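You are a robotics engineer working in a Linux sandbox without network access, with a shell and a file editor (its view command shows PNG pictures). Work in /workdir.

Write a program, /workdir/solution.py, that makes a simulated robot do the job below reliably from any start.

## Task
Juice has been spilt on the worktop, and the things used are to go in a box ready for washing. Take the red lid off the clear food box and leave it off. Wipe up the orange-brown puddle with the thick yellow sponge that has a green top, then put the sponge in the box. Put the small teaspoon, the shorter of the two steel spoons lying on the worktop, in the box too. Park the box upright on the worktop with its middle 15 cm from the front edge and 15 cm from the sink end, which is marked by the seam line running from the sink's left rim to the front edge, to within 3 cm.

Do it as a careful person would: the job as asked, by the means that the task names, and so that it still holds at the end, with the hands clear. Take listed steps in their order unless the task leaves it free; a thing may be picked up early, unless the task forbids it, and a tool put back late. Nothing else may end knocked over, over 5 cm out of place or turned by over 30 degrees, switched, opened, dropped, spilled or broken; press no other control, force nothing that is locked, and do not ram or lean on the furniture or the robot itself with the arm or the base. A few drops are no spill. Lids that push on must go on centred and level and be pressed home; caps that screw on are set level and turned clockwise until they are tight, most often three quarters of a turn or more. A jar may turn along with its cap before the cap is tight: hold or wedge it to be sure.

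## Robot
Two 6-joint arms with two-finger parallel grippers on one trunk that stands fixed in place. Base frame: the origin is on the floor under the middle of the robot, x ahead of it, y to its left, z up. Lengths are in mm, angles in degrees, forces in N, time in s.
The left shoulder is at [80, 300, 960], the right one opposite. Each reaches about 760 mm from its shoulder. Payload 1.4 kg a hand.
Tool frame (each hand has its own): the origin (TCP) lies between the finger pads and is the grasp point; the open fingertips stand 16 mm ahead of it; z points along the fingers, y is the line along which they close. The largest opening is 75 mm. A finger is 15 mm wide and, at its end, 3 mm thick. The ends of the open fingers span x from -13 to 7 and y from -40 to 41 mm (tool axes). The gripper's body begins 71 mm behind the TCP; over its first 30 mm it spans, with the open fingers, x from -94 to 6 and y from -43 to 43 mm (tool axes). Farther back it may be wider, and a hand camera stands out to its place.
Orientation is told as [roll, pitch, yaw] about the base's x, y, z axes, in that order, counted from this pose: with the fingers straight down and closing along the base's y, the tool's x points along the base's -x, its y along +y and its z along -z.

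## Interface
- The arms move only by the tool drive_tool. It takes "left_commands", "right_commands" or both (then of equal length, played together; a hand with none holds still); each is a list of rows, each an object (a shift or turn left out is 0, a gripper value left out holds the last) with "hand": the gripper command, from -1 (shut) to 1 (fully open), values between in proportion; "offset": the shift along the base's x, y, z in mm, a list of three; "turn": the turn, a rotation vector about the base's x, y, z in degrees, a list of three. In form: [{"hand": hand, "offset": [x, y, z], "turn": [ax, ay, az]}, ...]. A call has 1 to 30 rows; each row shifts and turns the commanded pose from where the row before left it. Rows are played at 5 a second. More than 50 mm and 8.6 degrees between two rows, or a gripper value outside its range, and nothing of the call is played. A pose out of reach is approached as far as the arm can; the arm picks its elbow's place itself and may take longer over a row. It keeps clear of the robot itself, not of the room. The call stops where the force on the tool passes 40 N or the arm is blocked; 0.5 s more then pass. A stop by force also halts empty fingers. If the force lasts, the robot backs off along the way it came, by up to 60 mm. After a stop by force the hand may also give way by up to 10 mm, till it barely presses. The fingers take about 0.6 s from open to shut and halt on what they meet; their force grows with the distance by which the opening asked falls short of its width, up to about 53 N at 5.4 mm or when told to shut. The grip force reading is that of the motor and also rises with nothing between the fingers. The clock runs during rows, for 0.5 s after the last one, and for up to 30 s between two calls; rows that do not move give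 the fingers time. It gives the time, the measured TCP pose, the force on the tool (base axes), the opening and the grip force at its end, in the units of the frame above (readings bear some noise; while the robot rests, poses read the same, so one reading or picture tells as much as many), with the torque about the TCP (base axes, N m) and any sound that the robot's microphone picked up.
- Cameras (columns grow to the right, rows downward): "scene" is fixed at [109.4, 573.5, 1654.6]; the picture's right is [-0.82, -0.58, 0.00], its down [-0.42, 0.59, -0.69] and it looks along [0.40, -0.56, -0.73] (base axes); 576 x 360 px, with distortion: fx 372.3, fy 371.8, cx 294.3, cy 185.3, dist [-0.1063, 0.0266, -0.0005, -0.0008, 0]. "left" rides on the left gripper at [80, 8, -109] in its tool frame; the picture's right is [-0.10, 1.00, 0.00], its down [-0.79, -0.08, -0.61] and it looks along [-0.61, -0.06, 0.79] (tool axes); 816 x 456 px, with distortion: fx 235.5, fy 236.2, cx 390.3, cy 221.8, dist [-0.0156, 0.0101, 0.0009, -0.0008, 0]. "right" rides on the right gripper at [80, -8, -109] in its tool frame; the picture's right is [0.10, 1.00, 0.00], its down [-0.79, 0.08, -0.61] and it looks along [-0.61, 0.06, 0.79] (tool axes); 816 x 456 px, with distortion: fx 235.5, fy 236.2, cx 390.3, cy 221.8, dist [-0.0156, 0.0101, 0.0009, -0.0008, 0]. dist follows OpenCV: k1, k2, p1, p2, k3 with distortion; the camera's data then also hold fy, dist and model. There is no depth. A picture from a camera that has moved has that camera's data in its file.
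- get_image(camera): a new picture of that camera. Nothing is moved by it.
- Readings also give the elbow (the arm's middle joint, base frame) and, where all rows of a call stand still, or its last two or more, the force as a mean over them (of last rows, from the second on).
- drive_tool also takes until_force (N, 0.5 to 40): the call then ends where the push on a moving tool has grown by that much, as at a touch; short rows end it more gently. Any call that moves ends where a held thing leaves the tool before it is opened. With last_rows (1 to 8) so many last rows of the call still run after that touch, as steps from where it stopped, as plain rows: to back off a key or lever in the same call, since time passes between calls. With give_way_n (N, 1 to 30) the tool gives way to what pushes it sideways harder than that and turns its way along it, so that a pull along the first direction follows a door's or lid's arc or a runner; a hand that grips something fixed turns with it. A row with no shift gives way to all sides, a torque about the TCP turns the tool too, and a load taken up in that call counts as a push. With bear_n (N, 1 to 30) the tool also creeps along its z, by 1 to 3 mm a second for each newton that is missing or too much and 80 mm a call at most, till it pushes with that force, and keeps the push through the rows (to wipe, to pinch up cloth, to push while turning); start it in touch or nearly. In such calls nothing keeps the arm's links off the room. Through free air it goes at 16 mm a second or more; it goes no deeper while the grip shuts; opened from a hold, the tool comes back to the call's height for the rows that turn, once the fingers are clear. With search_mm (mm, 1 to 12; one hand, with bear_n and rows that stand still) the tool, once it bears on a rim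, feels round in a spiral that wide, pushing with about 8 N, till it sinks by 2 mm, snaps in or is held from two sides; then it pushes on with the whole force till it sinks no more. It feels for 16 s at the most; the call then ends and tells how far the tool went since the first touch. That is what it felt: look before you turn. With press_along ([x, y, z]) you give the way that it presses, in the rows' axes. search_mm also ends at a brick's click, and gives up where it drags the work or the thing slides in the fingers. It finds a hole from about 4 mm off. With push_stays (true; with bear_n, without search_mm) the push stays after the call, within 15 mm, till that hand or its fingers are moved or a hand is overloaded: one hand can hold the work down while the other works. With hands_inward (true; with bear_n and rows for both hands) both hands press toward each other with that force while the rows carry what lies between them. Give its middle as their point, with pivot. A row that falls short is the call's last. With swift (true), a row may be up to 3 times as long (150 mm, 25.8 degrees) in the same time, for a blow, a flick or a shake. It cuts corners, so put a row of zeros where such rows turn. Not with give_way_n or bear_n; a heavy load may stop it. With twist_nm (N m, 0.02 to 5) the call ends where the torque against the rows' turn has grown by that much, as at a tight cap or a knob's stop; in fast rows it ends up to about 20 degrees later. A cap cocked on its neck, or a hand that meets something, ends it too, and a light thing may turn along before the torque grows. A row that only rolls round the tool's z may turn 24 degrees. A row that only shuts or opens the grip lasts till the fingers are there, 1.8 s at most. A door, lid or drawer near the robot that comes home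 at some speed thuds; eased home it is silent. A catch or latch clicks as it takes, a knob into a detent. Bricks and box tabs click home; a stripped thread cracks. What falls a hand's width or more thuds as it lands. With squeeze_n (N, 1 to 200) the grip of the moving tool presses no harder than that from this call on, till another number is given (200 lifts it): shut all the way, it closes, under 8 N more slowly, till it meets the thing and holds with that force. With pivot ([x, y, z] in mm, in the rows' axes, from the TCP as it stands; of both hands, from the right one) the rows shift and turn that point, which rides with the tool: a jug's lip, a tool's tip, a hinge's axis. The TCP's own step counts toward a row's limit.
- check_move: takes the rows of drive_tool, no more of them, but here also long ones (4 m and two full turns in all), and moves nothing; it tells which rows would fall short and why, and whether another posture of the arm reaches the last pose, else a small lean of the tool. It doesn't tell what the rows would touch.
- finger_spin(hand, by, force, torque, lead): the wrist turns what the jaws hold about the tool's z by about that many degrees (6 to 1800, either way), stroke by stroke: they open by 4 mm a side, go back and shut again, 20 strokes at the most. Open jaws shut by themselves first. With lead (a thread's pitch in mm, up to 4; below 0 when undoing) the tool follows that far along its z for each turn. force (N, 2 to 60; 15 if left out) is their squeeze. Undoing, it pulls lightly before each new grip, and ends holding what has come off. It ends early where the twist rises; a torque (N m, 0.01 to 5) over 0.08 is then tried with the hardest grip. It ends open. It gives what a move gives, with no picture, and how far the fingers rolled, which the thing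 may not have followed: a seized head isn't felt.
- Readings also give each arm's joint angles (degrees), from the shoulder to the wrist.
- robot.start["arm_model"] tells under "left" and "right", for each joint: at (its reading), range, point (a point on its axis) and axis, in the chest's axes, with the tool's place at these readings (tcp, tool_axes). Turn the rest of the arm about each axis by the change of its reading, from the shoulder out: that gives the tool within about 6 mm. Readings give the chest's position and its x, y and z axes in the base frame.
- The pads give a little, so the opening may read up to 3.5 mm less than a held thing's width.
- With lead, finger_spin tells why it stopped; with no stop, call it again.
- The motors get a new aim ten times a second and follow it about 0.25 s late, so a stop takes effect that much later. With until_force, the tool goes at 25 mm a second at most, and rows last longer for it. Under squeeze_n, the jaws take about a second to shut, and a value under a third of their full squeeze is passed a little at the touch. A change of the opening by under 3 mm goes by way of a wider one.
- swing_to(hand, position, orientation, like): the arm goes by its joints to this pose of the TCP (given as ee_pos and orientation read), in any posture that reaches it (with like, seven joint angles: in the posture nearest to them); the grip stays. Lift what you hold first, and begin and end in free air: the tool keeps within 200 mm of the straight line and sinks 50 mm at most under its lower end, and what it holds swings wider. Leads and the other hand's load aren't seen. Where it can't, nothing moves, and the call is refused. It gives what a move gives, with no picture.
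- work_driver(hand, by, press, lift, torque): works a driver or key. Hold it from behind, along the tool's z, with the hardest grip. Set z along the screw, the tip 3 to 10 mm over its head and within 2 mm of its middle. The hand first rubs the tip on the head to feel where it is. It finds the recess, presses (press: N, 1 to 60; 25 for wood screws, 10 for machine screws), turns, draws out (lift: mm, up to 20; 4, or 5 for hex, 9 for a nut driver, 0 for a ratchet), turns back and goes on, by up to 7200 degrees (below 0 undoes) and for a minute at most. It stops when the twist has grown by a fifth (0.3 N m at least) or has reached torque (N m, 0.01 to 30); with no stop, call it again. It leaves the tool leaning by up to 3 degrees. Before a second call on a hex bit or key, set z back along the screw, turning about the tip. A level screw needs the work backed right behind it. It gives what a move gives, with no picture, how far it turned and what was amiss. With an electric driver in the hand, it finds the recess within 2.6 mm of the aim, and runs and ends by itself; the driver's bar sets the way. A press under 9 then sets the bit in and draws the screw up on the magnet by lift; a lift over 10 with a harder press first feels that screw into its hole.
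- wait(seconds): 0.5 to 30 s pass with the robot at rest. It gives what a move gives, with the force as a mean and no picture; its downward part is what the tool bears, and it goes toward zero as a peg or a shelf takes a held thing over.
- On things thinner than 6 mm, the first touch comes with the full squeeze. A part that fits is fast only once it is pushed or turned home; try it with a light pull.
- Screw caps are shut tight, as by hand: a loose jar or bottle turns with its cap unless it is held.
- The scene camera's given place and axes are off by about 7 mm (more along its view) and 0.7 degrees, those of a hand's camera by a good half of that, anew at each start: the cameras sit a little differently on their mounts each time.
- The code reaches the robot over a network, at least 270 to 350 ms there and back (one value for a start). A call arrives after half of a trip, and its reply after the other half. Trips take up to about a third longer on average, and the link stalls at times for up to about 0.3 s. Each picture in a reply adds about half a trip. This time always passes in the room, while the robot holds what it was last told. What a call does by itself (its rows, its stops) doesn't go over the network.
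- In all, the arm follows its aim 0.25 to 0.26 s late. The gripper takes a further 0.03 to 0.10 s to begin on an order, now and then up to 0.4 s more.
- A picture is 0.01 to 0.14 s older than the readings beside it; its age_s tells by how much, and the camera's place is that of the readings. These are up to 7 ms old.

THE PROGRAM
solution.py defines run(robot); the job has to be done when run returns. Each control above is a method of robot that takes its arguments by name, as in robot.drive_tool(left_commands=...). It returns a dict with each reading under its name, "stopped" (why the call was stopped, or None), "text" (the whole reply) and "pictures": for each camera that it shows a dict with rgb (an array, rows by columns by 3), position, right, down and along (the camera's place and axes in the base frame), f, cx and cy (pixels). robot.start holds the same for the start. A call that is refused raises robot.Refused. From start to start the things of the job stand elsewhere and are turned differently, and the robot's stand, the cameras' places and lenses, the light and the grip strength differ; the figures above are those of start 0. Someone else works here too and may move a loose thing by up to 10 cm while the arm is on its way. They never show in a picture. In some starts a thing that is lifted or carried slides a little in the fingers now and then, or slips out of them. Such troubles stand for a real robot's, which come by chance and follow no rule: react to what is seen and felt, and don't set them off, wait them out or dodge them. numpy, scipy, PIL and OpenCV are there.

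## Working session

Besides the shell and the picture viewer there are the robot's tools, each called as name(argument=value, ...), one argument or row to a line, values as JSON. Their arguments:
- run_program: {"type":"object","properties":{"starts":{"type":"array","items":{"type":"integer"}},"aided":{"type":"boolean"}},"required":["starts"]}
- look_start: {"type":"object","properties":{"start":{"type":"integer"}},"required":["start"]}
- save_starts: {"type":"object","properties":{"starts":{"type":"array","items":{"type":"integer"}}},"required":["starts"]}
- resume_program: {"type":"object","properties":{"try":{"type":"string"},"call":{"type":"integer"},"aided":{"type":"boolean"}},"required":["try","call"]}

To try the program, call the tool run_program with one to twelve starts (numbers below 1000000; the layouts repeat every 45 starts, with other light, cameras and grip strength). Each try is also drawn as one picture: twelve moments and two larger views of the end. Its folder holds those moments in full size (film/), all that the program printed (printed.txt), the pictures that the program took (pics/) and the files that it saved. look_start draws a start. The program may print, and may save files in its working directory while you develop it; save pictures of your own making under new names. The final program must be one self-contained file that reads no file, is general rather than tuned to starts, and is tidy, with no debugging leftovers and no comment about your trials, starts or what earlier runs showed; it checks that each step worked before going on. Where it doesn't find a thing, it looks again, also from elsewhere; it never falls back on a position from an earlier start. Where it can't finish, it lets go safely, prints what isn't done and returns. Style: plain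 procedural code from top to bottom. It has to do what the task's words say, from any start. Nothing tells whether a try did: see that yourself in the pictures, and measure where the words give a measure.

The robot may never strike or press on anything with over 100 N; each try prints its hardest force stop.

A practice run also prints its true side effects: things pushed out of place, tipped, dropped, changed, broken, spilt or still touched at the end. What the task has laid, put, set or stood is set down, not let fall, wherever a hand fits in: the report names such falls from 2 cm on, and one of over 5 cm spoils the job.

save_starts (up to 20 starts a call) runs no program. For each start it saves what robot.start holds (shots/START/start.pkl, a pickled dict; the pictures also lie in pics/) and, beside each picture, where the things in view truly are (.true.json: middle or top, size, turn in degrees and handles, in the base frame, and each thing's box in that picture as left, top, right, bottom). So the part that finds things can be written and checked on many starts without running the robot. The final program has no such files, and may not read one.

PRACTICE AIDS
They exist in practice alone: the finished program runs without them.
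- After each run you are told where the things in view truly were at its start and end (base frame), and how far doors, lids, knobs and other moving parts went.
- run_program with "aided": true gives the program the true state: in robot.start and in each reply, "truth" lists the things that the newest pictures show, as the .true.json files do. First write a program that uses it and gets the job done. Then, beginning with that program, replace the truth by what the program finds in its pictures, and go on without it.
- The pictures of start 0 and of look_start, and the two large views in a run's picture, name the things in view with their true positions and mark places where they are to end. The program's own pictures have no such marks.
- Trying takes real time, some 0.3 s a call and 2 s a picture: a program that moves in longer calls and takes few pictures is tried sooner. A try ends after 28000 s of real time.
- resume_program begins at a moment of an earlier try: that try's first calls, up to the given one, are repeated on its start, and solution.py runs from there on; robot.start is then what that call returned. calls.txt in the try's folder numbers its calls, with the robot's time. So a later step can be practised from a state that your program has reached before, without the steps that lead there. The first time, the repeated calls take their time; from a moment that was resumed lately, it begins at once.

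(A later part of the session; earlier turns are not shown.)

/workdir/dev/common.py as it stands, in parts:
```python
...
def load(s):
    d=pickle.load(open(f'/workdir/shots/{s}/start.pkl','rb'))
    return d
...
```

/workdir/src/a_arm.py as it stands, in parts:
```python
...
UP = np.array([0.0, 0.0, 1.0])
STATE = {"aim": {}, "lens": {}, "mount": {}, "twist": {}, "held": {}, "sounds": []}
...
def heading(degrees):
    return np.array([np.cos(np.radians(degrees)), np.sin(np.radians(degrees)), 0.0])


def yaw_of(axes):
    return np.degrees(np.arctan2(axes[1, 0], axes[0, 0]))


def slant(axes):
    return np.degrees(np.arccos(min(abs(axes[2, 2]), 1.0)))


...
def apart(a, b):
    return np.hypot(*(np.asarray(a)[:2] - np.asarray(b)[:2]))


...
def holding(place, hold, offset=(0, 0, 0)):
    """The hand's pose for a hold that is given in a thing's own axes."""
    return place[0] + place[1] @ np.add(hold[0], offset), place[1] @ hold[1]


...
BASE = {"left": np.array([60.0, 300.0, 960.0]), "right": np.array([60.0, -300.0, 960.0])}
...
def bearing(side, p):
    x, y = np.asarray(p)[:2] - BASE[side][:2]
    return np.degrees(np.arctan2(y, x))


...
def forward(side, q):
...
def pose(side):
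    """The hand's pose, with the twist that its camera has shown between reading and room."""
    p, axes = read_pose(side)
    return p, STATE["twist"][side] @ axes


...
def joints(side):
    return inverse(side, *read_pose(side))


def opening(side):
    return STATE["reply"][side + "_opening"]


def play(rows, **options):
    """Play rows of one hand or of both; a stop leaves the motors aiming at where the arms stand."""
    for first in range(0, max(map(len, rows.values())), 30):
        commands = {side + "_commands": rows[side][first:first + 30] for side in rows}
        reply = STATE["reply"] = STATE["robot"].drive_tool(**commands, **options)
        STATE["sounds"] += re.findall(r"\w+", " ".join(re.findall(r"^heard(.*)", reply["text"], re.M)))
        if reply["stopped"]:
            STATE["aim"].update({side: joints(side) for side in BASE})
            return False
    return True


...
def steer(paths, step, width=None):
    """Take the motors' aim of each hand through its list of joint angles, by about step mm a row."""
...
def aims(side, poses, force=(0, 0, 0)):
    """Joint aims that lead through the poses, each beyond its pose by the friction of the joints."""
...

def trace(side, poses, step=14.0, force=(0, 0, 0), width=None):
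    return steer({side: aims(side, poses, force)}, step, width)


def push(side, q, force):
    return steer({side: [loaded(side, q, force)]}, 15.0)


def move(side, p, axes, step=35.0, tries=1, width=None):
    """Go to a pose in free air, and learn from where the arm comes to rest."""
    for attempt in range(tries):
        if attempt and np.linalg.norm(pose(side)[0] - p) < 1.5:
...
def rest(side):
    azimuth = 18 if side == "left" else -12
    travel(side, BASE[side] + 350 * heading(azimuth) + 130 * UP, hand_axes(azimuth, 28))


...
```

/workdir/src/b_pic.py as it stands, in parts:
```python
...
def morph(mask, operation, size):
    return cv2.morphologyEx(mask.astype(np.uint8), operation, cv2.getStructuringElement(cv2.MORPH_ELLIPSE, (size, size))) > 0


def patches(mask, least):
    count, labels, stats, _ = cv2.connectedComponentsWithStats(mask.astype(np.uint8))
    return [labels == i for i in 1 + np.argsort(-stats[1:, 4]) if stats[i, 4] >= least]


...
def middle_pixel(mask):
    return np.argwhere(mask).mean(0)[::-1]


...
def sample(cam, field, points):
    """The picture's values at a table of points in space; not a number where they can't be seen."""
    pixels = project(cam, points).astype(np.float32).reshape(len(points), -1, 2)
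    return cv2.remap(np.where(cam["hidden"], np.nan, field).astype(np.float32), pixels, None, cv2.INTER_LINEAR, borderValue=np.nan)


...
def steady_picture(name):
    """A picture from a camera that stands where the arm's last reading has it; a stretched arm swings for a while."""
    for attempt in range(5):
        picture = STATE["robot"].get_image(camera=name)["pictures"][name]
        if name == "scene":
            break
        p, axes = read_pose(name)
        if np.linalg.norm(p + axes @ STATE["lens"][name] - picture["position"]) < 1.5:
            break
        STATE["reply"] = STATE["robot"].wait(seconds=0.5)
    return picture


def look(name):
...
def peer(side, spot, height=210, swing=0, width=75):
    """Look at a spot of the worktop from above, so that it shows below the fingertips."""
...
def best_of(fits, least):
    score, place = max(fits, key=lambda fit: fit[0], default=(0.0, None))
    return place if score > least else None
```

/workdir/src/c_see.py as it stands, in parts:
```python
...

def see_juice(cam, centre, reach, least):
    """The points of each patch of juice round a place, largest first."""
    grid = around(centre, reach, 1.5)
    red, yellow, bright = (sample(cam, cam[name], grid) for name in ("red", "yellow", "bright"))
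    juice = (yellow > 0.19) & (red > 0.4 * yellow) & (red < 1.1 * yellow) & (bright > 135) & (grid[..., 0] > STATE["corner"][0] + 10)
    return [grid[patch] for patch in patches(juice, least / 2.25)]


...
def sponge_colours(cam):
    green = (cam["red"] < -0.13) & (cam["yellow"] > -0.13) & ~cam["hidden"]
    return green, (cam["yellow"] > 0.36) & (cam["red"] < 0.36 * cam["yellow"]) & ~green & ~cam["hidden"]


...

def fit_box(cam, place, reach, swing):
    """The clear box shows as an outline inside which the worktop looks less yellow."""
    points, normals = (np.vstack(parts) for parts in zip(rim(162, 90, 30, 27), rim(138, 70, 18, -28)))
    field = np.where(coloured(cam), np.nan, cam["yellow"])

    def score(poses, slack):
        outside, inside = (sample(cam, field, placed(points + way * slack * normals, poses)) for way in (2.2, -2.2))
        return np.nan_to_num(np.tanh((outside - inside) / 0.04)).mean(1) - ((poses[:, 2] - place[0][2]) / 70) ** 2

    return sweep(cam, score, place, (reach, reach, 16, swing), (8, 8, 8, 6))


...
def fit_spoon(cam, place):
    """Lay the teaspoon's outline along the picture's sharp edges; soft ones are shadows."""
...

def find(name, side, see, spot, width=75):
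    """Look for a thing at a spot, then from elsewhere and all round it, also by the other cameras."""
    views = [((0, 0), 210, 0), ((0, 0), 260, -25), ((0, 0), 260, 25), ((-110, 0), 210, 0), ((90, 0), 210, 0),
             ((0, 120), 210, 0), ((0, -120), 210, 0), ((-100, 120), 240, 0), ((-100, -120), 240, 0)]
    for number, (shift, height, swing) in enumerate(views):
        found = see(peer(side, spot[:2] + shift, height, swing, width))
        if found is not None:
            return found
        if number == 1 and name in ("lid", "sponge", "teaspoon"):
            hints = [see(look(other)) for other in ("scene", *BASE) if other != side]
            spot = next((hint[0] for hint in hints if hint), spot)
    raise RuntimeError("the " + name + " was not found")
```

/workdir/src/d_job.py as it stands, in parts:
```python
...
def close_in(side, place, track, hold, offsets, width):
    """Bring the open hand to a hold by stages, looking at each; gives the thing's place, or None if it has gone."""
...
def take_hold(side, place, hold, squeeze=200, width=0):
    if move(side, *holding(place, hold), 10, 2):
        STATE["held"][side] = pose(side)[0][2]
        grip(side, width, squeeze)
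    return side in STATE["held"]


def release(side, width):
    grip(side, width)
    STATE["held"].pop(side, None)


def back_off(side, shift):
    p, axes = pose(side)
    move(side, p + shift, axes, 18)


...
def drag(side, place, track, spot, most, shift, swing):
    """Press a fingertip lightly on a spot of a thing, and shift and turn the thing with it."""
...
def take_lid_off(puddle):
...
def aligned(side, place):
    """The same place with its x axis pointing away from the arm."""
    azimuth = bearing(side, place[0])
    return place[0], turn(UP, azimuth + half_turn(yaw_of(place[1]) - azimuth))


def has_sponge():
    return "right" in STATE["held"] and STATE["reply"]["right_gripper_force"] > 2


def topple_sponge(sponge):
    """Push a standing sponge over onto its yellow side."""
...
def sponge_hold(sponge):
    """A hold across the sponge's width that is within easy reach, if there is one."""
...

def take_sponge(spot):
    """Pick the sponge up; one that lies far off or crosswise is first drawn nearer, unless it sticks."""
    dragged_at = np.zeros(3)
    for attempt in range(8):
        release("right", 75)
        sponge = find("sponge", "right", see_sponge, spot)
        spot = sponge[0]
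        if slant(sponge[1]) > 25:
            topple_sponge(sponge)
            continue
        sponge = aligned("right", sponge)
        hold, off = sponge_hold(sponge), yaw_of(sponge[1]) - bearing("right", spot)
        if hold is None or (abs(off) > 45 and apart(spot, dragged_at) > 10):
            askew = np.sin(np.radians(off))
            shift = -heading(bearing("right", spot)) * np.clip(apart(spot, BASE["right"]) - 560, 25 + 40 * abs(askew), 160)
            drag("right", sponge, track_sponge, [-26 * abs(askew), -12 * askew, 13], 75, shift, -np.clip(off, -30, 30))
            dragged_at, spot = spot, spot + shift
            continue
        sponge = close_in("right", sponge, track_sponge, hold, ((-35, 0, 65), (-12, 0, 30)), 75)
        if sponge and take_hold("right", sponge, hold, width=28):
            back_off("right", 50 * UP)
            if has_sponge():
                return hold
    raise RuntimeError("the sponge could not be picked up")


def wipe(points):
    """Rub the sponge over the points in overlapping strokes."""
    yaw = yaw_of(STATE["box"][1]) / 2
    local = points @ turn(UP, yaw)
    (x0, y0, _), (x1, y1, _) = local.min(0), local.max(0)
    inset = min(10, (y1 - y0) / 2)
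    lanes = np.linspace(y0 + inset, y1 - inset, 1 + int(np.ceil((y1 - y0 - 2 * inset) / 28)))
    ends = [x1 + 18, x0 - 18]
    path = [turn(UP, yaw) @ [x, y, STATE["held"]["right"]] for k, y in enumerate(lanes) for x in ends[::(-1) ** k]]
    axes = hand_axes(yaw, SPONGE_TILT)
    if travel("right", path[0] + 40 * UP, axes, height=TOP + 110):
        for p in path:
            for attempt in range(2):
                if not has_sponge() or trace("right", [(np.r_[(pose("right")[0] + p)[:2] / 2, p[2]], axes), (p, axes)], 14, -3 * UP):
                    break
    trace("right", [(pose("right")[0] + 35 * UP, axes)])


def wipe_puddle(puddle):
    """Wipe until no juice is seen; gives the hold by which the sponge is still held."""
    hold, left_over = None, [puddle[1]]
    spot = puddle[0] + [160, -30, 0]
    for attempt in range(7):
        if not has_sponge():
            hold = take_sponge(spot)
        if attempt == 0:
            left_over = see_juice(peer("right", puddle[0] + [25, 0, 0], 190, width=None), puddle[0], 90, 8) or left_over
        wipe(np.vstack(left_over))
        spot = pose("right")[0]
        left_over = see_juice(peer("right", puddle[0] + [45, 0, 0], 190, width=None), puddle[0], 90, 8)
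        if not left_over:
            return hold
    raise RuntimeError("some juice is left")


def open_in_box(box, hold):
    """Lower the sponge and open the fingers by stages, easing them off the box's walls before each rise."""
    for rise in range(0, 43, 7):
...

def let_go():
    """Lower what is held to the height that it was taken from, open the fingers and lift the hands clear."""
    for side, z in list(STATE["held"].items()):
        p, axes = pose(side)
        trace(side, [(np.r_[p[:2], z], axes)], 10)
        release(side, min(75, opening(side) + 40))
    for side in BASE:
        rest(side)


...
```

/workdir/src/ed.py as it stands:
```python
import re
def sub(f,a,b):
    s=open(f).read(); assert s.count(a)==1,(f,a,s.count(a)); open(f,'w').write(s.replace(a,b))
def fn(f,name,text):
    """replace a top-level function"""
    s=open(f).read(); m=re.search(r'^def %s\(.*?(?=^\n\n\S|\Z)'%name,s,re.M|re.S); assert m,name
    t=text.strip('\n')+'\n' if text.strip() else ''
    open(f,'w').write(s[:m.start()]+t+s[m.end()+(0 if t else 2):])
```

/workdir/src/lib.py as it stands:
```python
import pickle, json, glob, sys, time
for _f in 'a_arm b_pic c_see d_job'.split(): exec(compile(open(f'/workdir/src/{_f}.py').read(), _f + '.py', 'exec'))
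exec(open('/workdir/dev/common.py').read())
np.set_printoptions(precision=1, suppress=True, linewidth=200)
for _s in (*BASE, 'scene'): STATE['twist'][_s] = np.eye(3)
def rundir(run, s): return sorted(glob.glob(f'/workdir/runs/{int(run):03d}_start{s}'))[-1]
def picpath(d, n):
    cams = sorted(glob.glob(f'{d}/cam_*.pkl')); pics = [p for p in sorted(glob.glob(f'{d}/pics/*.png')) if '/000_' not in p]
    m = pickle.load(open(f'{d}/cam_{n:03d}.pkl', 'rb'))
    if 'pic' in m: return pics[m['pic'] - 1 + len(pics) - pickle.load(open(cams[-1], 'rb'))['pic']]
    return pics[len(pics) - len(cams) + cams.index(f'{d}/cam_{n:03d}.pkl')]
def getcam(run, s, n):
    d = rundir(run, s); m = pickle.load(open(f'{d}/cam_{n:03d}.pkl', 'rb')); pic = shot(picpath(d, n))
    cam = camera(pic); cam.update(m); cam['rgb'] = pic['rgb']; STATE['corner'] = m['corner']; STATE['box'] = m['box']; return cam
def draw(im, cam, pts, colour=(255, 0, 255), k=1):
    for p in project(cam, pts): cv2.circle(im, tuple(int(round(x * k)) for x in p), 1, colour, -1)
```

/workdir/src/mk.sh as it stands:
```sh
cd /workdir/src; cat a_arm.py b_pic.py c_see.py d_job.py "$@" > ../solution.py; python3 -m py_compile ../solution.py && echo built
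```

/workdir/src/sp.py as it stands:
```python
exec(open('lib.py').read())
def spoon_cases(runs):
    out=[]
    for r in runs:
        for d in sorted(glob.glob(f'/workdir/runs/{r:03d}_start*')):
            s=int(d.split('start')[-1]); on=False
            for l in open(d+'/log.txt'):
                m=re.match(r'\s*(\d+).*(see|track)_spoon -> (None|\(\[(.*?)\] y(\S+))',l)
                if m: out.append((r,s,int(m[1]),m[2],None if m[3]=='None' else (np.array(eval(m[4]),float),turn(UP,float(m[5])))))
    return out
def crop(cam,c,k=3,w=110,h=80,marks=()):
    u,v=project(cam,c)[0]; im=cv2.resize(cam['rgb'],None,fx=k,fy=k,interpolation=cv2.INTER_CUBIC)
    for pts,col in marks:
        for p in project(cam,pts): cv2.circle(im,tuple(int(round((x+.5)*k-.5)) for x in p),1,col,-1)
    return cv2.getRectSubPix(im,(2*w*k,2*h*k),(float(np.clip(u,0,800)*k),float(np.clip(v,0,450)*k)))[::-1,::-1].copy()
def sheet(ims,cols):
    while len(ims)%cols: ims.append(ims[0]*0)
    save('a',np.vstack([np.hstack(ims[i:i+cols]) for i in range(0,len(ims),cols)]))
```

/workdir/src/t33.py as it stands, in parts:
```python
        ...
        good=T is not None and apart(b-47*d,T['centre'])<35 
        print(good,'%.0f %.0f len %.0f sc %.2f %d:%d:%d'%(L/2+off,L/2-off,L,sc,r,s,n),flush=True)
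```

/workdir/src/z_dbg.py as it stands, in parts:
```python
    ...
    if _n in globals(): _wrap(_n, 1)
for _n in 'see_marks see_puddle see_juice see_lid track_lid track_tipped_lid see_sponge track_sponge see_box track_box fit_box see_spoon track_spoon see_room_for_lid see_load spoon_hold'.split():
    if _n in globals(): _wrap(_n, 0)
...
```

```bash
cd /workdir/src; python3 - <<'E'
import json,numpy as np,glob
np.set_printoptions(precision=2,suppress=True)
for f in sorted(glob.glob('../runs/065_start26/pics/*left.json'))[:16]:
    d=json.load(open(f)); print(f[-13:],d['position'],d['along'],d['age_s'])
E
grep -E "^(6|8|10|21|22|33|34) left" ../runs/065_start26/joints.txt | cut -c1-220; grep -c . ../runs/065_start26/calls.txt
```

```text
000_left.json [226.3, 308.8, 1141.6] [0.6107, -0.0601, -0.7896] 0.037
007_left.json [295.9, 491.0, 1115.4] [0.6682, 0.4329, -0.6051] 0.023
011_left.json [361.0, 188.8, 1108.4] [0.8562, -0.3502, -0.3798] 0.025
014_left.json [328.5, 215.6, 1060.5] [0.9555, 0.0695, -0.2869] 0.036
016_left.json [328.4, 215.6, 1060.4] [0.9554, 0.0695, -0.2871] 0.02
018_left.json [328.4, 215.6, 1060.4] [0.9554, 0.0696, -0.2872] 0.041
021_left.json [328.3, 215.6, 1060.4] [0.9554, 0.0696, -0.2873] 0.021
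023_left.json [328.3, 215.6, 1060.3] [0.9553, 0.0697, -0.2874] 0.025
028_left.json [340.5, 195.7, 986.7] [0.997, 0.0117, -0.0758] 0.049
030_left.json [340.5, 195.7, 986.8] [0.997, 0.0117, -0.0753] 0.039
032_left.json [340.6, 195.7, 986.9] [0.9971, 0.0118, -0.0748] 0.027
035_left.json [340.7, 195.7, 987.0] [0.9971, 0.0118, -0.0743] 0.021
037_left.json [340.7, 195.6, 987.3] [0.9972, 0.012, -0.0739] 0.041
042_left.json [352.1, 169.7, 969.9] [0.9985, 0.0399, -0.0355] 0.027
044_left.json [352.1, 169.7, 969.8] [0.9985, 0.0399, -0.0358] 0.048
047_left.json [352.0, 169.7, 969.7] [0.9985, 0.0399, -0.0362] 0.039
8 left rows 11 aim [-21.2  22.9  61.6  64.8   1.7  -2.1] q [-21.1  23.2  62.   64.8   1.5  -2.1] read [21.2 23.2  0.  62.  64.8 91.6  2.2] p [476, 142, 1053] F [6, -2, 4]
10 left rows 14 aim [  8.8  -3.3 129.5  -4.6 -39.7 -70. ] q [  8.5  -2.8 129.1  -4.  -39.1 -69.7] read [ -8.5  -2.7   0.  129.   -4.   50.8  69.7] p [458, 221, 1020] F [4, 1, 2]
21 left rows 4 aim [  5.   16.8 142.9 -58.9 -42.3 -86.7] q [  4.9  16.5 142.6 -58.8 -41.8 -86.7] read [ -4.9  16.6   0.  142.6 -58.8  48.2  86.7] p [475, 191, 973] F [1, 1, 3]
22 left rows 1 aim [  5.3  15.6 141.9 -58.3 -42.3 -86.1] q [  5.2  16.1 142.5 -58.6 -41.8 -86.4] read [ -5.2  16.2   0.  142.5 -58.6  48.2  86.4] p [476, 193, 975] F [1, 0, -3]
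33 left rows 2 aim [  0.3  22.5 141.6 -67.3 -35.8 -88.6] q [  0.3  21.5 141.8 -66.  -35.5 -88.2] read [ -0.3  21.5   0.  141.7 -66.   54.4  88.2] p [488, 170, 964] F [-4, 0, 3]
34 left rows 1 aim [  0.7  22.5 142.6 -67.3 -36.5 -88.6] q [  0.6  22.2 142.1 -68.  -35.8 -88.6] read [ -0.5  22.2   0.  142.  -68.   54.2  88.7] p [488, 171, 964] F [1, 0, 2]
290
```

```bash
cd /workdir/src; cat > t34.py <<'E'
exec(open('sp.py').read())
for s in (26,32,36):
    d=rundir(65,s); J={}
    for l in open(d+'/joints.txt'):
        m=re.match(r'(\d+) (\w+) .* q \[(.*?)\] read',l); J.setdefault(m[2],[]).append((int(m[1]),np.array(m[3].split(),float)))
    for f in sorted(glob.glob(d+'/cam_*.pkl'))[:14]:
        n=int(f[-7:-4]); m=pickle.load(open(f,'rb')); side=m['name']
        if side=='scene': continue
        q=[q for k,q in J[side] if k<=n][-1]; p,a=forward(side,q); pic=json.load(open(picpath(d,n)[:-4]+'.json'))
        print(s,n,side,q,((np.array(pic['position'])-p)@a).round(1), (np.array(pic['along'])@a*100).round(1))
E
python3 t34.py; python3 - <<'E'
import pickle
for s in (26,32,36):
    import glob
    st=pickle.load(open(glob.glob(f'/workdir/runs/065_start{s}/st_*take_lid_off.pkl')[0],'rb'))[0]; print(s,st['lens'])
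E
```

```text
26 2 right [11.5 11.1 80.5 73.5 -0.3  0.1] [  79.8   -8.  -109.6] [-61.    6.1  79. ]
26 4 right [33.2 27.6 58.4 69.5 -3.4  1.8] [  80.1   -7.8 -109.3] [-61.2   5.9  78.9]
26 6 left [37.4 29.7 54.6 80.7 -0.2  0.1] [  79.2    8.4 -109.8] [-61.   -5.8  79. ]
26 9 left [-21.1  23.2  62.   64.8   1.5  -2.1] [  79.7    7.7 -110.2] [-60.9  -6.2  79.1]
26 20 left [  8.5  -2.8 129.1  -4.  -39.1 -69.7] [  79.1    7.5 -110.2] [-60.9  -6.   79.1]
26 32 left [  5.2  16.1 142.5 -58.6 -41.8 -86.4] [  79.4    6.7 -109.7] [-60.8  -6.2  79.2]
26 44 left [  0.6  22.2 142.1 -68.  -35.8 -88.6] [  79.6    7.1 -109.6] [-60.9  -5.8  79.1]
26 54 left [-61.3   9.7 108.6  22.7  55.   42.9] [  80.5    8.7 -109.5] [-60.9  -6.1  79.1]
26 58 left [-58.5  25.6 127.3 -46.8  67.6  71.9] [  81.     7.9 -109.1] [-61.   -6.1  79. ]
26 61 left [-54.9  26.3 129.5 -51.6  63.2  74. ] [  80.4    8.4 -109.3] [-61.  -6.  79.]
26 67 right [30.5 25.6 74.5 31.7 24.  66.5] [  80.1   -8.2 -109.3] [-60.9   6.   79.1]
26 70 right [34.5 37.6 58.9 35.  21.3 70. ] [  79.1   -8.6 -109.5] [-61.    5.8  79. ]
26 73 right [35.1 40.7 59.3 32.2 20.7 71.2] [  80.    -7.7 -109.9] [-60.8   6.2  79.1]
26 98 left [ 10.   37.6  83.6  12.8 -73.  -48.7] [  79.3    7.2 -110.4] [-60.9  -5.9  79.1]
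32 2 right [11.7 11.  80.9 73.5  0.5  0.1] [  80.6   -7.2 -109.5] [-60.9   5.9  79.1]
32 4 right [12.4 13.2 72.3 83.4 -5.  27.3] [  80.6   -7.9 -109.1] [-60.7   5.9  79.3]
32 6 right [  8.6  12.6  73.1  82.9   8.6 -24.6] [  80.2   -7.7 -109.4] [-60.9   6.1  79.1]
32 8 right [ 15.2  -9.7 100.6  76.4   2.2   0.7] [  81.2   -7.1 -108.8] [-60.5   5.7  79.4]
32 10 right [19.1 21.9 65.5 75.3  1.6  2.1] [  80.    -7.8 -109.2] [-61.    5.9  79.1]
32 12 left [23.8 14.1 77.1 74.  -0.  -0.4] [  79.6    7.3 -109.9] [-60.9  -6.1  79.1]
32 15 left [-31.5  24.7  58.2  62.3  -1.3  -1.3] [  79.3    7.3 -109.7] [-60.8  -6.   79.2]
32 17 left [-10.6  -2.5 129.5  -8.3 -20.7 -81.3] [  80.6    7.3 -109.5] [-60.8  -5.7  79.2]
32 20 left [-14.   20.5 140.2 -61.9 -20.3 -92.4] [  80.5    7.3 -109.2] [-60.9  -5.8  79.1]
32 23 left [-17.2  25.7 137.  -64.7 -17.7 -93.4] [  81.3    7.5 -109.1] [-60.9  -5.8  79.1]
32 34 left [-68.   38.4  65.1  50.7  56.1  26.8] [  79.8    7.8 -110. ] [-60.8  -6.   79.2]
32 37 left [-66.8  41.   96.6 -23.3  76.3  63.6] [  79.7    8.4 -109.8] [-61.   -6.1  79. ]
32 40 left [-64.3  41.   99.7 -26.4  72.5  64.1] [  79.6    8.6 -110. ] [-61.  -6.  79.]
32 46 right [15.6 19.9 80.5 45.8 36.6 53.6] [  80.7   -7.6 -109.1] [-60.9   5.7  79.1]
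36 2 right [11.4 10.8 80.4 73.7  0.3 -0.3] [  80.3   -8.1 -109.2] [-60.9   6.   79.1]
36 4 right [33.6 30.4 53.8 73.9 -3.1 -3.5] [  80.1   -7.9 -109.5] [-61.    6.4  79. ]
36 6 left [36.7 28.7 56.7 79.6  0.4 -0.2] [  79.     8.1 -110.1] [-61.1  -5.9  78.9]
36 9 left [-21.   14.4  70.9  63.4  -0.7   2.6] [  78.9    7.6 -109.7] [-61.   -5.9  79. ]
36 20 left [  8.6  -0.5 123.3   3.2 -39.7 -61.6] [  80.5    7.2 -109. ] [-60.9  -5.7  79.1]
36 32 left [  3.8  19.  140.1 -57.3 -41.2 -80.4] [  80.3    5.9 -108.8] [-60.7  -6.2  79.2]
36 44 left [ -1.2  21.9 141.2 -64.7 -33.3 -83. ] [  80.7    6.9 -108.9] [-60.8  -6.   79.1]
36 64 left [-62.4  12.6 109.2  21.   59.   44.9] [  79.5    8.4 -109. ] [-61.   -6.3  79. ]
36 76 left [-59.5  25.2 130.8 -54.7  68.1  83. ] [  79.4    8.6 -108.8] [-60.9  -5.9  79.1]
36 87 left [-56.8  26.  129.6 -49.4  67.3  78.2] [  79.7    8.5 -108.8] [-60.8  -6.   79.1]
36 93 right [31.2 28.8 66.2 41.4 25.6 58.8] [  80.7   -7.4 -108.5] [-60.6   6.2  79.3]
36 96 right [36.3 34.5 65.1 32.4 19.7 65.5] [  80.4   -8.  -109.1] [-60.9   5.8  79.1]
36 98 right [37.4 35.3 68.7 28.1 18.3 67.1] [  79.9   -8.  -109.3] [-60.9   6.   79.1]
36 117 left [ 10.   34.2  81.5  28.6 -67.1 -37.5] [  79.9    6.9 -108.7] [-60.9  -5.8  79.1]
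26 {'left': array([  79.88006849,    8.77305652, -110.48103066]), 'right': array([  79.64378967,   -8.57692248, -109.08181869])}
32 {'left': array([  80.15357288,    7.469966  , -109.91080185]), 'right': array([  80.61351562,   -7.58016046, -109.25361444])}
36 {'left': array([  79.42833599,    7.26071153, -110.27792848]), 'right': array([  80.40738457,   -8.27436268, -109.08839273])}
```

```bash
cd /workdir/src; cat > t35.py <<'E'
exec(open('sp.py').read())
ims=[]
for r in map(int,sys.argv[1:]):
  for d in sorted(glob.glob(f'/workdir/runs/{r:03d}_start*')):
    s=int(d.split('start')[-1]); ns=[int(l.split()[0]) for l in open(d+'/log.txt') if 'see_juice' in l and int(l.split()[0])>60]
    out=[]
    for n in ns[:2]:
        cam=getcam(r,s,n); green,yellow=sponge_colours(cam)
        zone=np.zeros(green.shape,bool); zone[40:290,280:500]=True
        g=patches(green&zone,100)[:1]; y=patches(yellow&zone,100)[:1]
        if g and y:
            dx,dy=middle_pixel(g[0])-middle_pixel(y[0]); out.append('%d:%d:%d a %.0f d %.0f g %d y %d'%(r,s,n,np.degrees(np.arctan2(dx,dy)),np.hypot(dx,dy),g[0].sum(),y[0].sum()))
        else: out.append('%d:%d:%d none'%(r,s,n))
        im=cam['rgb'][60:290,280:500][::-1,::-1].copy(); im=cv2.resize(im,None,fx=.7,fy=.7,interpolation=cv2.INTER_AREA); cv2.putText(im,'%d:%d:%d'%(r,s,n),(3,14),0,.45,(255,0,0),1); ims.append(im)
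    print(' | '.join(out))
sheet(ims,10)
E
python3 t35.py 55 64 65
```

```text
55:17:152 a -3 d 44 g 5086 y 7823 | 55:17:167 a -4 d 42 g 4415 y 7823
55:18:156 a -4 d 43 g 4458 y 7564 | 55:18:170 a -4 d 42 g 4416 y 7806
55:19:169 a -5 d 41 g 4354 y 6651 | 55:19:183 a -5 d 40 g 4288 y 6557
55:21:141 a -3 d 44 g 5342 y 7347 | 55:21:155 a -2 d 44 g 5396 y 7257
55:22:151 a -1 d 43 g 4765 y 7627 | 55:22:165 a -1 d 43 g 4872 y 7518
55:23:143 a 6 d 33 g 2070 y 5553 | 55:23:157 a 8 d 33 g 2089 y 5581
55:25:184 a 3 d 41 g 4487 y 6554 | 55:25:198 a 3 d 40 g 4132 y 6658
55:26:159 a -6 d 32 g 2208 y 5340 | 55:26:173 a -0 d 34 g 2781 y 5391
55:27:148 a -3 d 46 g 5594 y 7890 | 55:27:162 a -3 d 46 g 5657 y 7974
55:29:146 a -3 d 43 g 4535 y 7655 | 55:29:160 a -2 d 42 g 4506 y 7561

55:30:143 a -2 d 45 g 5333 y 7693 | 55:30:158 a -1 d 44 g 5197 y 7702
64:18:190 a -3 d 43 g 4492 y 7481 | 64:18:204 a -4 d 42 g 4337 y 7735
64:21:180 a -4 d 43 g 4942 y 7383 | 64:21:194 a -4 d 43 g 4985 y 7329

65:32:150 a -2 d 43 g 4712 y 7460 | 65:32:164 a -3 d 43 g 4850 y 7401
65:33:145 a -4 d 39 g 3997 y 6403 | 65:33:159 a -4 d 39 g 3974 y 6497
65:34:245 a -2 d 41 g 4344 y 7455 | 65:34:259 a -2 d 42 g 4537 y 7504
65:36:238 a 8 d 34 g 2819 y 5133 | 65:36:254 a 7 d 34 g 2907 y 5130
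65:37:156 a -3 d 41 g 4238 y 7186 | 65:37:170 a -5 d 38 g 3629 y 7112
65:38:189 a -8 d 42 g 4732 y 6799 | 65:38:203 a -8 d 42 g 4839 y 6717
65:39:208 a -3 d 39 g 3990 y 6431 | 65:39:222 a -3 d 39 g 4075 y 6369
65:40:141 a -4 d 40 g 3996 y 7167 | 65:40:157 a -4 d 40 g 4117 y 7080
65:42:136 a -3 d 39 g 3883 y 6164 | 65:42:150 a -3 d 38 g 3769 y 6132
65:43:186 a -3 d 43 g 4993 y 7322 | 65:43:200 a -4 d 43 g 5203 y 7200
65:44:158 a 55 d 37 g 1589 y 7476 | 65:44:173 a 47 d 40 g 2286 y 9229
```

View /workdir/v/a.png

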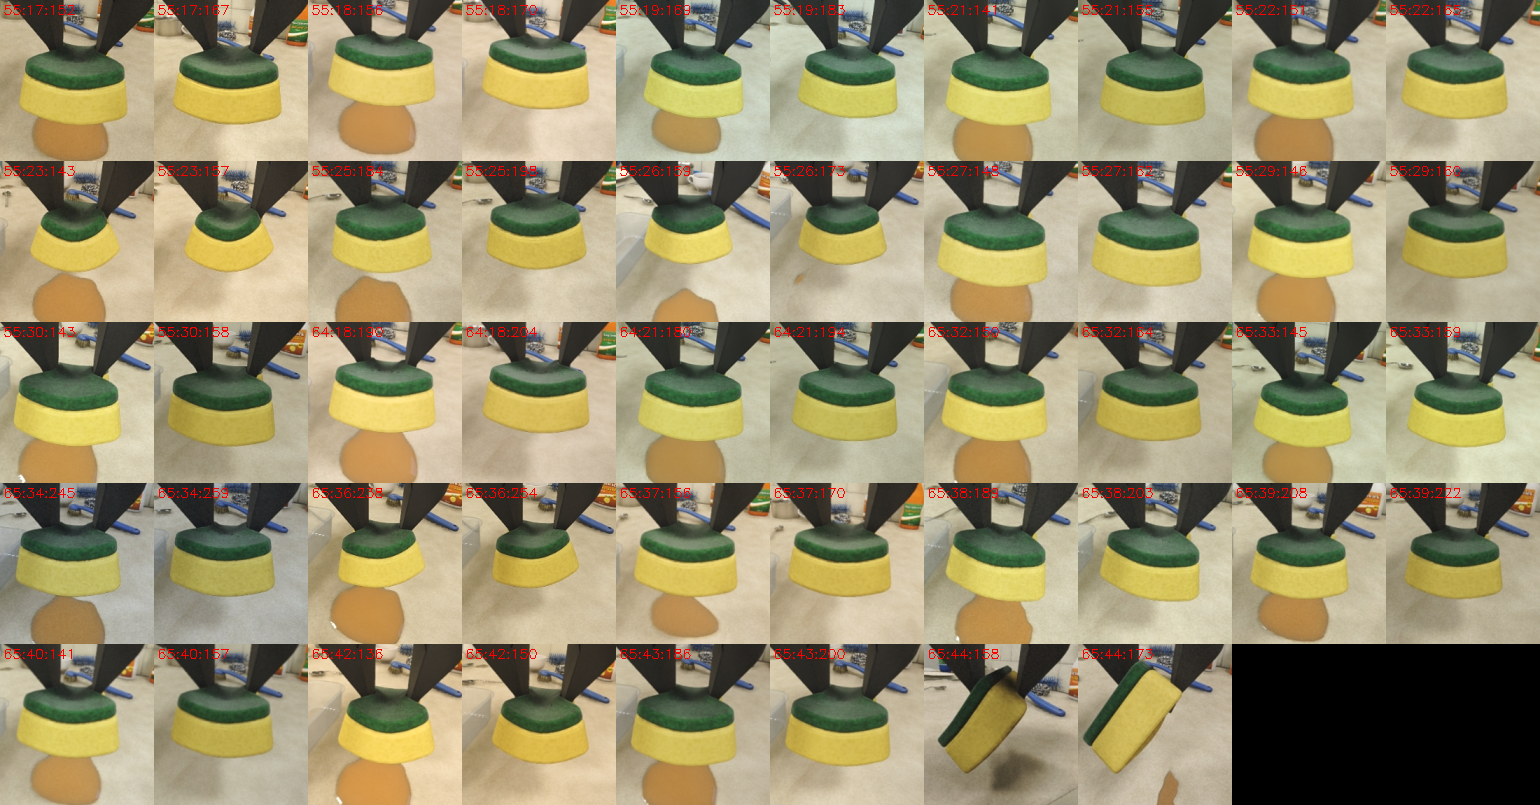

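```bash
cd /workdir/src; cat > t36.py <<'E'
exec(open('sp.py').read())
for r in map(int,sys.argv[1:]):
  for d in sorted(glob.glob(f'/workdir/runs/{r:03d}_start*')):
    s=int(d.split('start')[-1]); ns=[int(l.split()[0]) for l in open(d+'/log.txt') if 'see_juice' in l and int(l.split()[0])>60]
    pud=pickle.load(open(glob.glob(d+'/st_*wipe_puddle.pkl')[0],'rb'))[1][0]; out=[]
    for n in ns[:2]:
        cam=getcam(r,s,n); green,yellow=sponge_colours(cam); cam['hidden']=cam['hidden']|morph(green|yellow,cv2.MORPH_DILATE,5)
        xs=np.arange(-120.,120); line=pud[0]+np.c_[xs,0*xs,0*xs]; ok=~np.isnan(sample(cam,cam['grey'],line))[:,0]
        out.append('vis %.0f..%.0f cam %s'%(xs[ok].min(),xs[ok & (np.cumsum(np.diff(np.r_[0,ok*1])<0)==0)].max(),(cam['t']-pud[0]).round()))
    print(s,'puddle',pud[0].round(),(pud[1].min(0)-pud[0]).round()[:2],(pud[1].max(0)-pud[0]).round()[:2],' | '.join(out))
E
python3 t36.py 64 65
```

```text
18 puddle [ 495. -150.  900.] [-39. -47.] [38. 44.] vis -75..31 cam [-124.  -54.  188.] | vis -63..56 cam [-128.  -63.  183.]
21 puddle [ 497. -144.  900.] [-40. -49.] [39. 46.] vis -70..22 cam [-117.  -54.  192.] | vis -46..49 cam [-98. -53. 195.]
26 puddle [445. -34. 900.] [-40. -50.] [39. 46.] 
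32 puddle [ 441. -153.  900.] [-39. -47.] [38. 43.] vis -64..27 cam [-96. -52. 201.] | vis -50..44 cam [-97. -56. 193.]
33 puddle [ 493. -101.  900.] [-38. -48.] [37. 45.] vis -81..19 cam [-141.  -79.  192.] | vis -67..29 cam [-120.  -77.  192.]
34 puddle [ 441. -108.  900.] [-38. -47.] [37. 44.] vis -70..47 cam [-113.  -74.  190.] | vis -53..62 cam [-90. -72. 197.]
36 puddle [447. -37. 900.] [-41. -50.] [40. 48.] vis -96..54 cam [-110.  -88.  200.] | vis -72..82 cam [-88. -93. 199.]
37 puddle [ 542. -151.  900.] [-37. -48.] [38. 44.] vis -87..21 cam [-151.  -61.  182.] | vis -83..46 cam [-166.  -69.  189.]
38 puddle [ 443. -100.  900.] [-39. -47.] [38. 46.] vis -70..31 cam [-98. -63. 204.] | vis -62..42 cam [-95. -74. 196.]
39 puddle [495. -41. 900.] [-39. -50.] [39. 48.] vis -103..20 cam [-133. -104.  191.] | vis -85..36 cam [-116.  -97.  187.]
40 puddle [ 494. -102.  900.] [-37. -46.] [36. 44.] vis -90..28 cam [-142.  -84.  186.] | vis -74..43 cam [-125.  -81.  186.]
42 puddle [444. -49. 900.] [-38. -49.] [38. 44.] vis -77..33 cam [-103.  -81.  198.] | vis -74..41 cam [-109.  -92.  191.]
43 puddle [ 444. -105.  900.] [-38. -48.] [37. 44.] vis -72..22 cam [-108.  -71.  195.] | vis -53..43 cam [-89. -71. 197.]
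44 puddle [499. -91. 900.] [-40. -49.] [40. 46.] vis -92..81 cam [  25. -225.  103.] | vis -78..119 cam [-119.  -80.  189.]
```

```bash
cd /workdir/src; cp -r /workdir/src /tmp/src_bak_065; python3 - <<'E'
from ed import *
sub('b_pic.py','picture["position"]) < 1.5','picture["position"]) < 3')
fn('a_arm.py','trace','''
def trace(side, poses, step=14.0, force=(0, 0, 0), width=None):
    """Go through the poses; a stop for a lost load is passed over while the fingers still press on it."""
    for attempt in range(3):
        if steer({side: aims(side, poses, force)}, step, width):
            return True
        if "left the tool" not in STATE["reply"]["text"] or opening(side) < 2.5 or not squeezing(side):
            break
        poses = poses[np.argmin([np.linalg.norm(p - pose(side)[0]) for p, _ in poses]):]
    return False
''')
sub('a_arm.py','''def play(rows''','''def squeezing(side):
    return STATE["reply"][side + "_gripper_force"] > 2


def play(rows''')
sub('c_see.py','''def fit_box(''','''def sits_level(cam):
    """Whether the sponge in the camera's hand has its green layer squarely over the yellow one."""
    layers = [patches(layer, 800) for layer in sponge_colours(cam)]
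    if not all(layers):
        return False
    across, along = middle_pixel(layers[0][0]) - middle_pixel(layers[1][0])
    return abs(across) < 0.45 * along


def fit_box(''')
fn('c_see.py','find','''
def find(name, side, see, spot, width=75):
    """Look for a thing at a spot, then from elsewhere and all round it, also by the other cameras."""
    views = [((0, 0), 210, 0), ((0, 0), 260, -25), ((0, 0), 260, 25), ((-110, 0), 210, 0), ((90, 0), 210, 0),
             ((0, 120), 210, 0), ((0, -120), 210, 0), ((-100, 120), 240, 0), ((-100, -120), 240, 0)]
    hint = None
    for number, (shift, height, swing) in enumerate(views):
        cam = peer(side, spot[:2] + shift, height, swing, width)
        found = see(cam)
        if found is None and hint and name == "teaspoon":
            found = best_of([fit_spoon(cam, hint)], 0.35)
        if found is not None:
            return found
        if number in (1, 4) and name in ("lid", "sponge", "teaspoon"):
            hint = next(filter(None, (see(look(other)) for other in ("scene", *BASE) if other != side)), hint)
            spot = hint[0] if hint else spot
    raise RuntimeError("the " + name + " was not found")
''')
sub('d_job.py','''def back_off(''','''def set_down(side, width):
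    """Lower what is held to the height that it was taken from, and open the fingers."""
    if side in STATE["held"] and squeezing(side):
        p, axes = pose(side)
        trace(side, [(np.r_[p[:2], STATE["held"][side]], axes)], 10)
    release(side, width)


def back_off(''')
sub('d_job.py','''and STATE["reply"]["right_gripper_force"] > 2''','''and squeezing("right")''')
fn('d_job.py','take_sponge','''
def draw_sponge(sponge):
    """Drag the sponge by its near end toward the arm and clear of the sink's rim, so that it turns lengthwise."""
    azimuth = bearing("right", sponge[0])
    off = yaw_of(sponge[1]) - azimuth
    askew = np.sin(np.radians(off))
    touch = np.array([-26 * abs(askew), -12 * askew, 13])
    shift = -heading(azimuth) * np.clip(apart(sponge[0], BASE["right"]) - 560, 25 + 40 * abs(askew), 160)
    shift[1] = max(shift[1], STATE["corner"][1] + 68 - (sponge[0] + sponge[1] @ touch)[1])
    drag("right", sponge, track_sponge, touch, 75, shift, -np.clip(off, -30, 30))
    return sponge[0] + shift


def take_sponge(spot):
    """Pick the sponge up; one that lies far off or crosswise is first drawn nearer, unless it sticks."""
    drawn_at = np.zeros(3)
    for attempt in range(9):
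        set_down("right", 75)
        sponge = find("sponge", "right", see_sponge, spot)
        spot = sponge[0]
        if slant(sponge[1]) > 25:
            topple_sponge(sponge)
            continue
        sponge = aligned("right", sponge)
        hold, off = sponge_hold(sponge), yaw_of(sponge[1]) - bearing("right", spot)
        if hold is None or (abs(off) > 45 and apart(spot, drawn_at) > 10):
            drawn_at, spot = spot, draw_sponge(sponge)
            continue
        sponge = close_in("right", sponge, track_sponge, hold, ((-35, 0, 65), (-12, 0, 30)), 75)
        if sponge and move("right", *holding(sponge, hold, (-4, 0, 26)), 10, 2) and take_hold("right", sponge, hold, width=28):
            back_off("right", 50 * UP)
            if has_sponge() and sits_level(look("right")):
                return hold
    raise RuntimeError("the sponge could not be picked up")
''')
sub('d_job.py','''            for attempt in range(2):
                if not has_sponge() or trace("right", [(np.r_[(pose("right")[0] + p)[:2] / 2, p[2]], axes), (p, axes)], 14, -3 * UP):
                    break
''','''            if has_sponge():
                trace("right", [(np.r_[(pose("right")[0] + p)[:2] / 2, p[2]], axes), (p, axes)], 14, -3 * UP)
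''')
fn('d_job.py','wipe_puddle','''
def wipe_puddle(puddle):
    """Wipe until no juice is seen; gives the hold by which the sponge is still held."""
    spot, unwiped = puddle[0] + [160, -30, 0], [puddle[1]]
    for attempt in range(9):
        if not has_sponge():
            hold = take_sponge(spot)
        cam = peer("right", puddle[0] + 62 * heading(bearing("right", puddle[0])), 230, width=None)
        juice = see_juice(cam, puddle[0], 90, 8) or unwiped
        if not (has_sponge() and sits_level(cam)):
            set_down("right", 75)
        elif juice:
            wipe(np.vstack(juice))
            unwiped = []
        else:
            return hold
        spot = pose("right")[0]
    raise RuntimeError("some juice is left")
''')
fn('d_job.py','let_go','''
def let_go():
    for side in list(STATE["held"]):
        set_down(side, min(75, opening(side) + 40))
    for side in BASE:
        rest(side)
''')
sub('z_dbg.py',"see_load spoon_hold","see_load spoon_hold sits_level")
E
sh mk.sh z_dbg.py
```

```text
built
```

run_program(
  starts=[26,38,44],
  aided=true,
)

```text
start 26: the program ran to its end; ended at 451 s after 265 calls; force stops 0; side effects: none; picture: runs/066_start26/film.png
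truly, at the start (base frame, mm): food box middle [520.0, 100.0, 930.0], turned 0.0 degrees; sponge middle [683.0, -145.0, 916.0]; teaspoon middle [618.0, 339.0, 907.0], turned -79.0 degrees; worktop top [660.0, 570.0, 900.0], turned -90.0 degrees; scouring pad middle [430.0, 450.0, 905.0]; lid middle [520.0, 100.0, 959.0], turned 0.0 degrees; top kitchen drawer middle [522.0, 135.0, 777.0], slid to 0.0 (shut 0.0, open 475.0); plain spoon middle [656.0, 492.0, 905.0], turned -2.0 degrees
truly, at the end (base frame, mm): food box middle [441.0, -78.0, 930.0], turned 10.0 degrees; sponge middle [439.0, -78.0, 920.0]; teaspoon middle [441.0, -93.0, 943.0], turned 2.0 degrees; worktop top [660.0, 570.0, 900.0], turned -90.0 degrees; scouring pad middle [430.0, 450.0, 905.0]; lid middle [404.0, 597.0, 913.0], turned -5.0 degrees; plain spoon middle [656.0, 492.0, 905.0], turned -2.0 degrees; mug middle [410.0, 734.0, 954.0], turned -90.0 degrees; side plate middle [660.0, 650.0, 910.0], turned -60.0 degrees; bowl middle [741.0, -515.0, 882.0], turned -90.0 degrees; small whisk middle [763.0, -378.0, 845.0], turned 84.0 degrees; patterned fork middle [739.0, -361.0, 833.0], turned 47.0 degrees; bowl middle [741.0, -515.0, 854.0], turned -90.0 degrees; slim teaspoon middle [731.0, -324.0, 826.0], turned 1.0 degrees; slim teaspoon middle [732.0, -333.0, 826.0], turned 12.0 degrees; small fork middle [766.0, -373.0, 830.0], turned 138.0 degrees
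truly, parts that move: top kitchen drawer slides from 0 (shut) to 475 (open) mm: 0 at the start, 0 to 0 on the way, 0 at the end; second kitchen drawer slides from 0 (shut) to 475 (open) mm: 0 at the start, 0 to 0 on the way, 0 at the end; spray bottle trigger turns from 0 (shut) to 20 (open) degrees: -0 at the start, -0 to -0 on the way, -0 at the end

start 38: the program ran to its end; ended at 437 s after 272 calls; force stops 0; side effects: none; picture: runs/066_start38/film.png
truly, at the start (base frame, mm): food box middle [520.0, 50.0, 930.0], turned 0.0 degrees; sponge middle [667.0, -207.0, 917.0]; teaspoon middle [630.0, 172.0, 907.0], turned -15.0 degrees; worktop top [660.0, 520.0, 900.0], turned -90.0 degrees; scouring pad middle [430.0, 400.0, 905.0]; lid middle [520.0, 50.0, 959.0], turned 0.0 degrees; top kitchen drawer middle [522.0, 85.0, 777.0], slid to 0.0 (shut 0.0, open 475.0); mug middle [410.0, 684.0, 954.0], turned -90.0 degrees; plain spoon middle [656.0, 442.0, 905.0], turned -2.0 degrees
truly, at the end (base frame, mm): food box middle [441.0, -121.0, 930.0], turned 10.0 degrees; sponge middle [440.0, -122.0, 920.0]; teaspoon middle [441.0, -123.0, 942.0], turned 11.0 degrees; worktop top [660.0, 520.0, 900.0], turned -90.0 degrees; scouring pad middle [430.0, 400.0, 905.0]; lid middle [412.0, 550.0, 913.0], turned -1.0 degrees; mug middle [410.0, 684.0, 954.0], turned -90.0 degrees; plain spoon middle [656.0, 442.0, 905.0], turned -2.0 degrees; side plate middle [660.0, 600.0, 910.0], turned -60.0 degrees; patterned fork middle [739.0, -411.0, 833.0], turned 47.0 degrees; small whisk middle [763.0, -428.0, 845.0], turned 84.0 degrees; slim teaspoon middle [731.0, -374.0, 826.0], turned 1.0 degrees; slim teaspoon middle [732.0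, -383.0, 826.0], turned 12.0 degrees; bowl middle [741.0, -565.0, 882.0], turned -90.0 degrees
truly, parts that move: top kitchen drawer slides from 0 (shut) to 475 (open) mm: 0 at the start, 0 to 0 on the way, 0 at the end; second kitchen drawer slides from 0 (shut) to 475 (open) mm: 0 at the start, 0 to 0 on the way, 0 at the end; right pan cupboard door turns from 0 (shut) to 108 (open) degrees: 0 at the start, 0 to 0 on the way, 0 at the end; spray bottle trigger turns from 0 (shut) to 20 (open) degrees: -0 at the start, -0 to -0 on the way, -0 at the end

start 44: the program ran to its end; ended at 420 s after 247 calls; force stops 0; side effects: none; picture: runs/066_start44/film.png
truly, at the start (base frame, mm): food box middle [570.0, 50.0, 930.0], turned 0.0 degrees; sponge middle [640.0, -194.0, 916.0]; teaspoon middle [607.0, 198.0, 907.0], turned 28.0 degrees; worktop top [710.0, 520.0, 900.0], turned -90.0 degrees; scouring pad middle [480.0, 400.0, 905.0]; top kitchen drawer middle [572.0, 85.0, 777.0], slid to 0.0 (shut 0.0, open 475.0); lid middle [570.0, 50.0, 959.0], turned 0.0 degrees; second kitchen drawer middle [572.0, 85.0, 634.0], slid to 0.0 (shut 0.0, open 475.0)
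truly, at the end (base frame, mm): food box middle [492.0, -123.0, 930.0], turned 10.0 degrees; sponge middle [492.0, -123.0, 920.0]; teaspoon middle [490.0, -119.0, 941.0], turned 14.0 degrees; worktop top [710.0, 520.0, 900.0], turned -90.0 degrees; scouring pad middle [480.0, 400.0, 905.0]; lid middle [448.0, 545.0, 913.0], turned -5.0 degrees; mug middle [460.0, 684.0, 954.0], turned -90.0 degrees; plain spoon middle [706.0, 442.0, 905.0], turned -2.0 degrees; side plate middle [710.0, 600.0, 910.0], turned -60.0 degrees
truly, parts that move: top kitchen drawer slides from 0 (shut) to 475 (open) mm: 0 at the start, 0 to 0 on the way, 0 at the end; second kitchen drawer slides from 0 (shut) to 475 (open) mm: 0 at the start, 0 to 0 on the way, 0 at the end; right pan cupboard door turns from 0 (shut) to 108 (open) degrees: 0 at the start, 0 to 0 on the way, 0 at the end; third kitchen drawer slides from 0 (shut) to 475 (open) mm: 0 at the start, 0 to 0 on the way, 0 at the end
```

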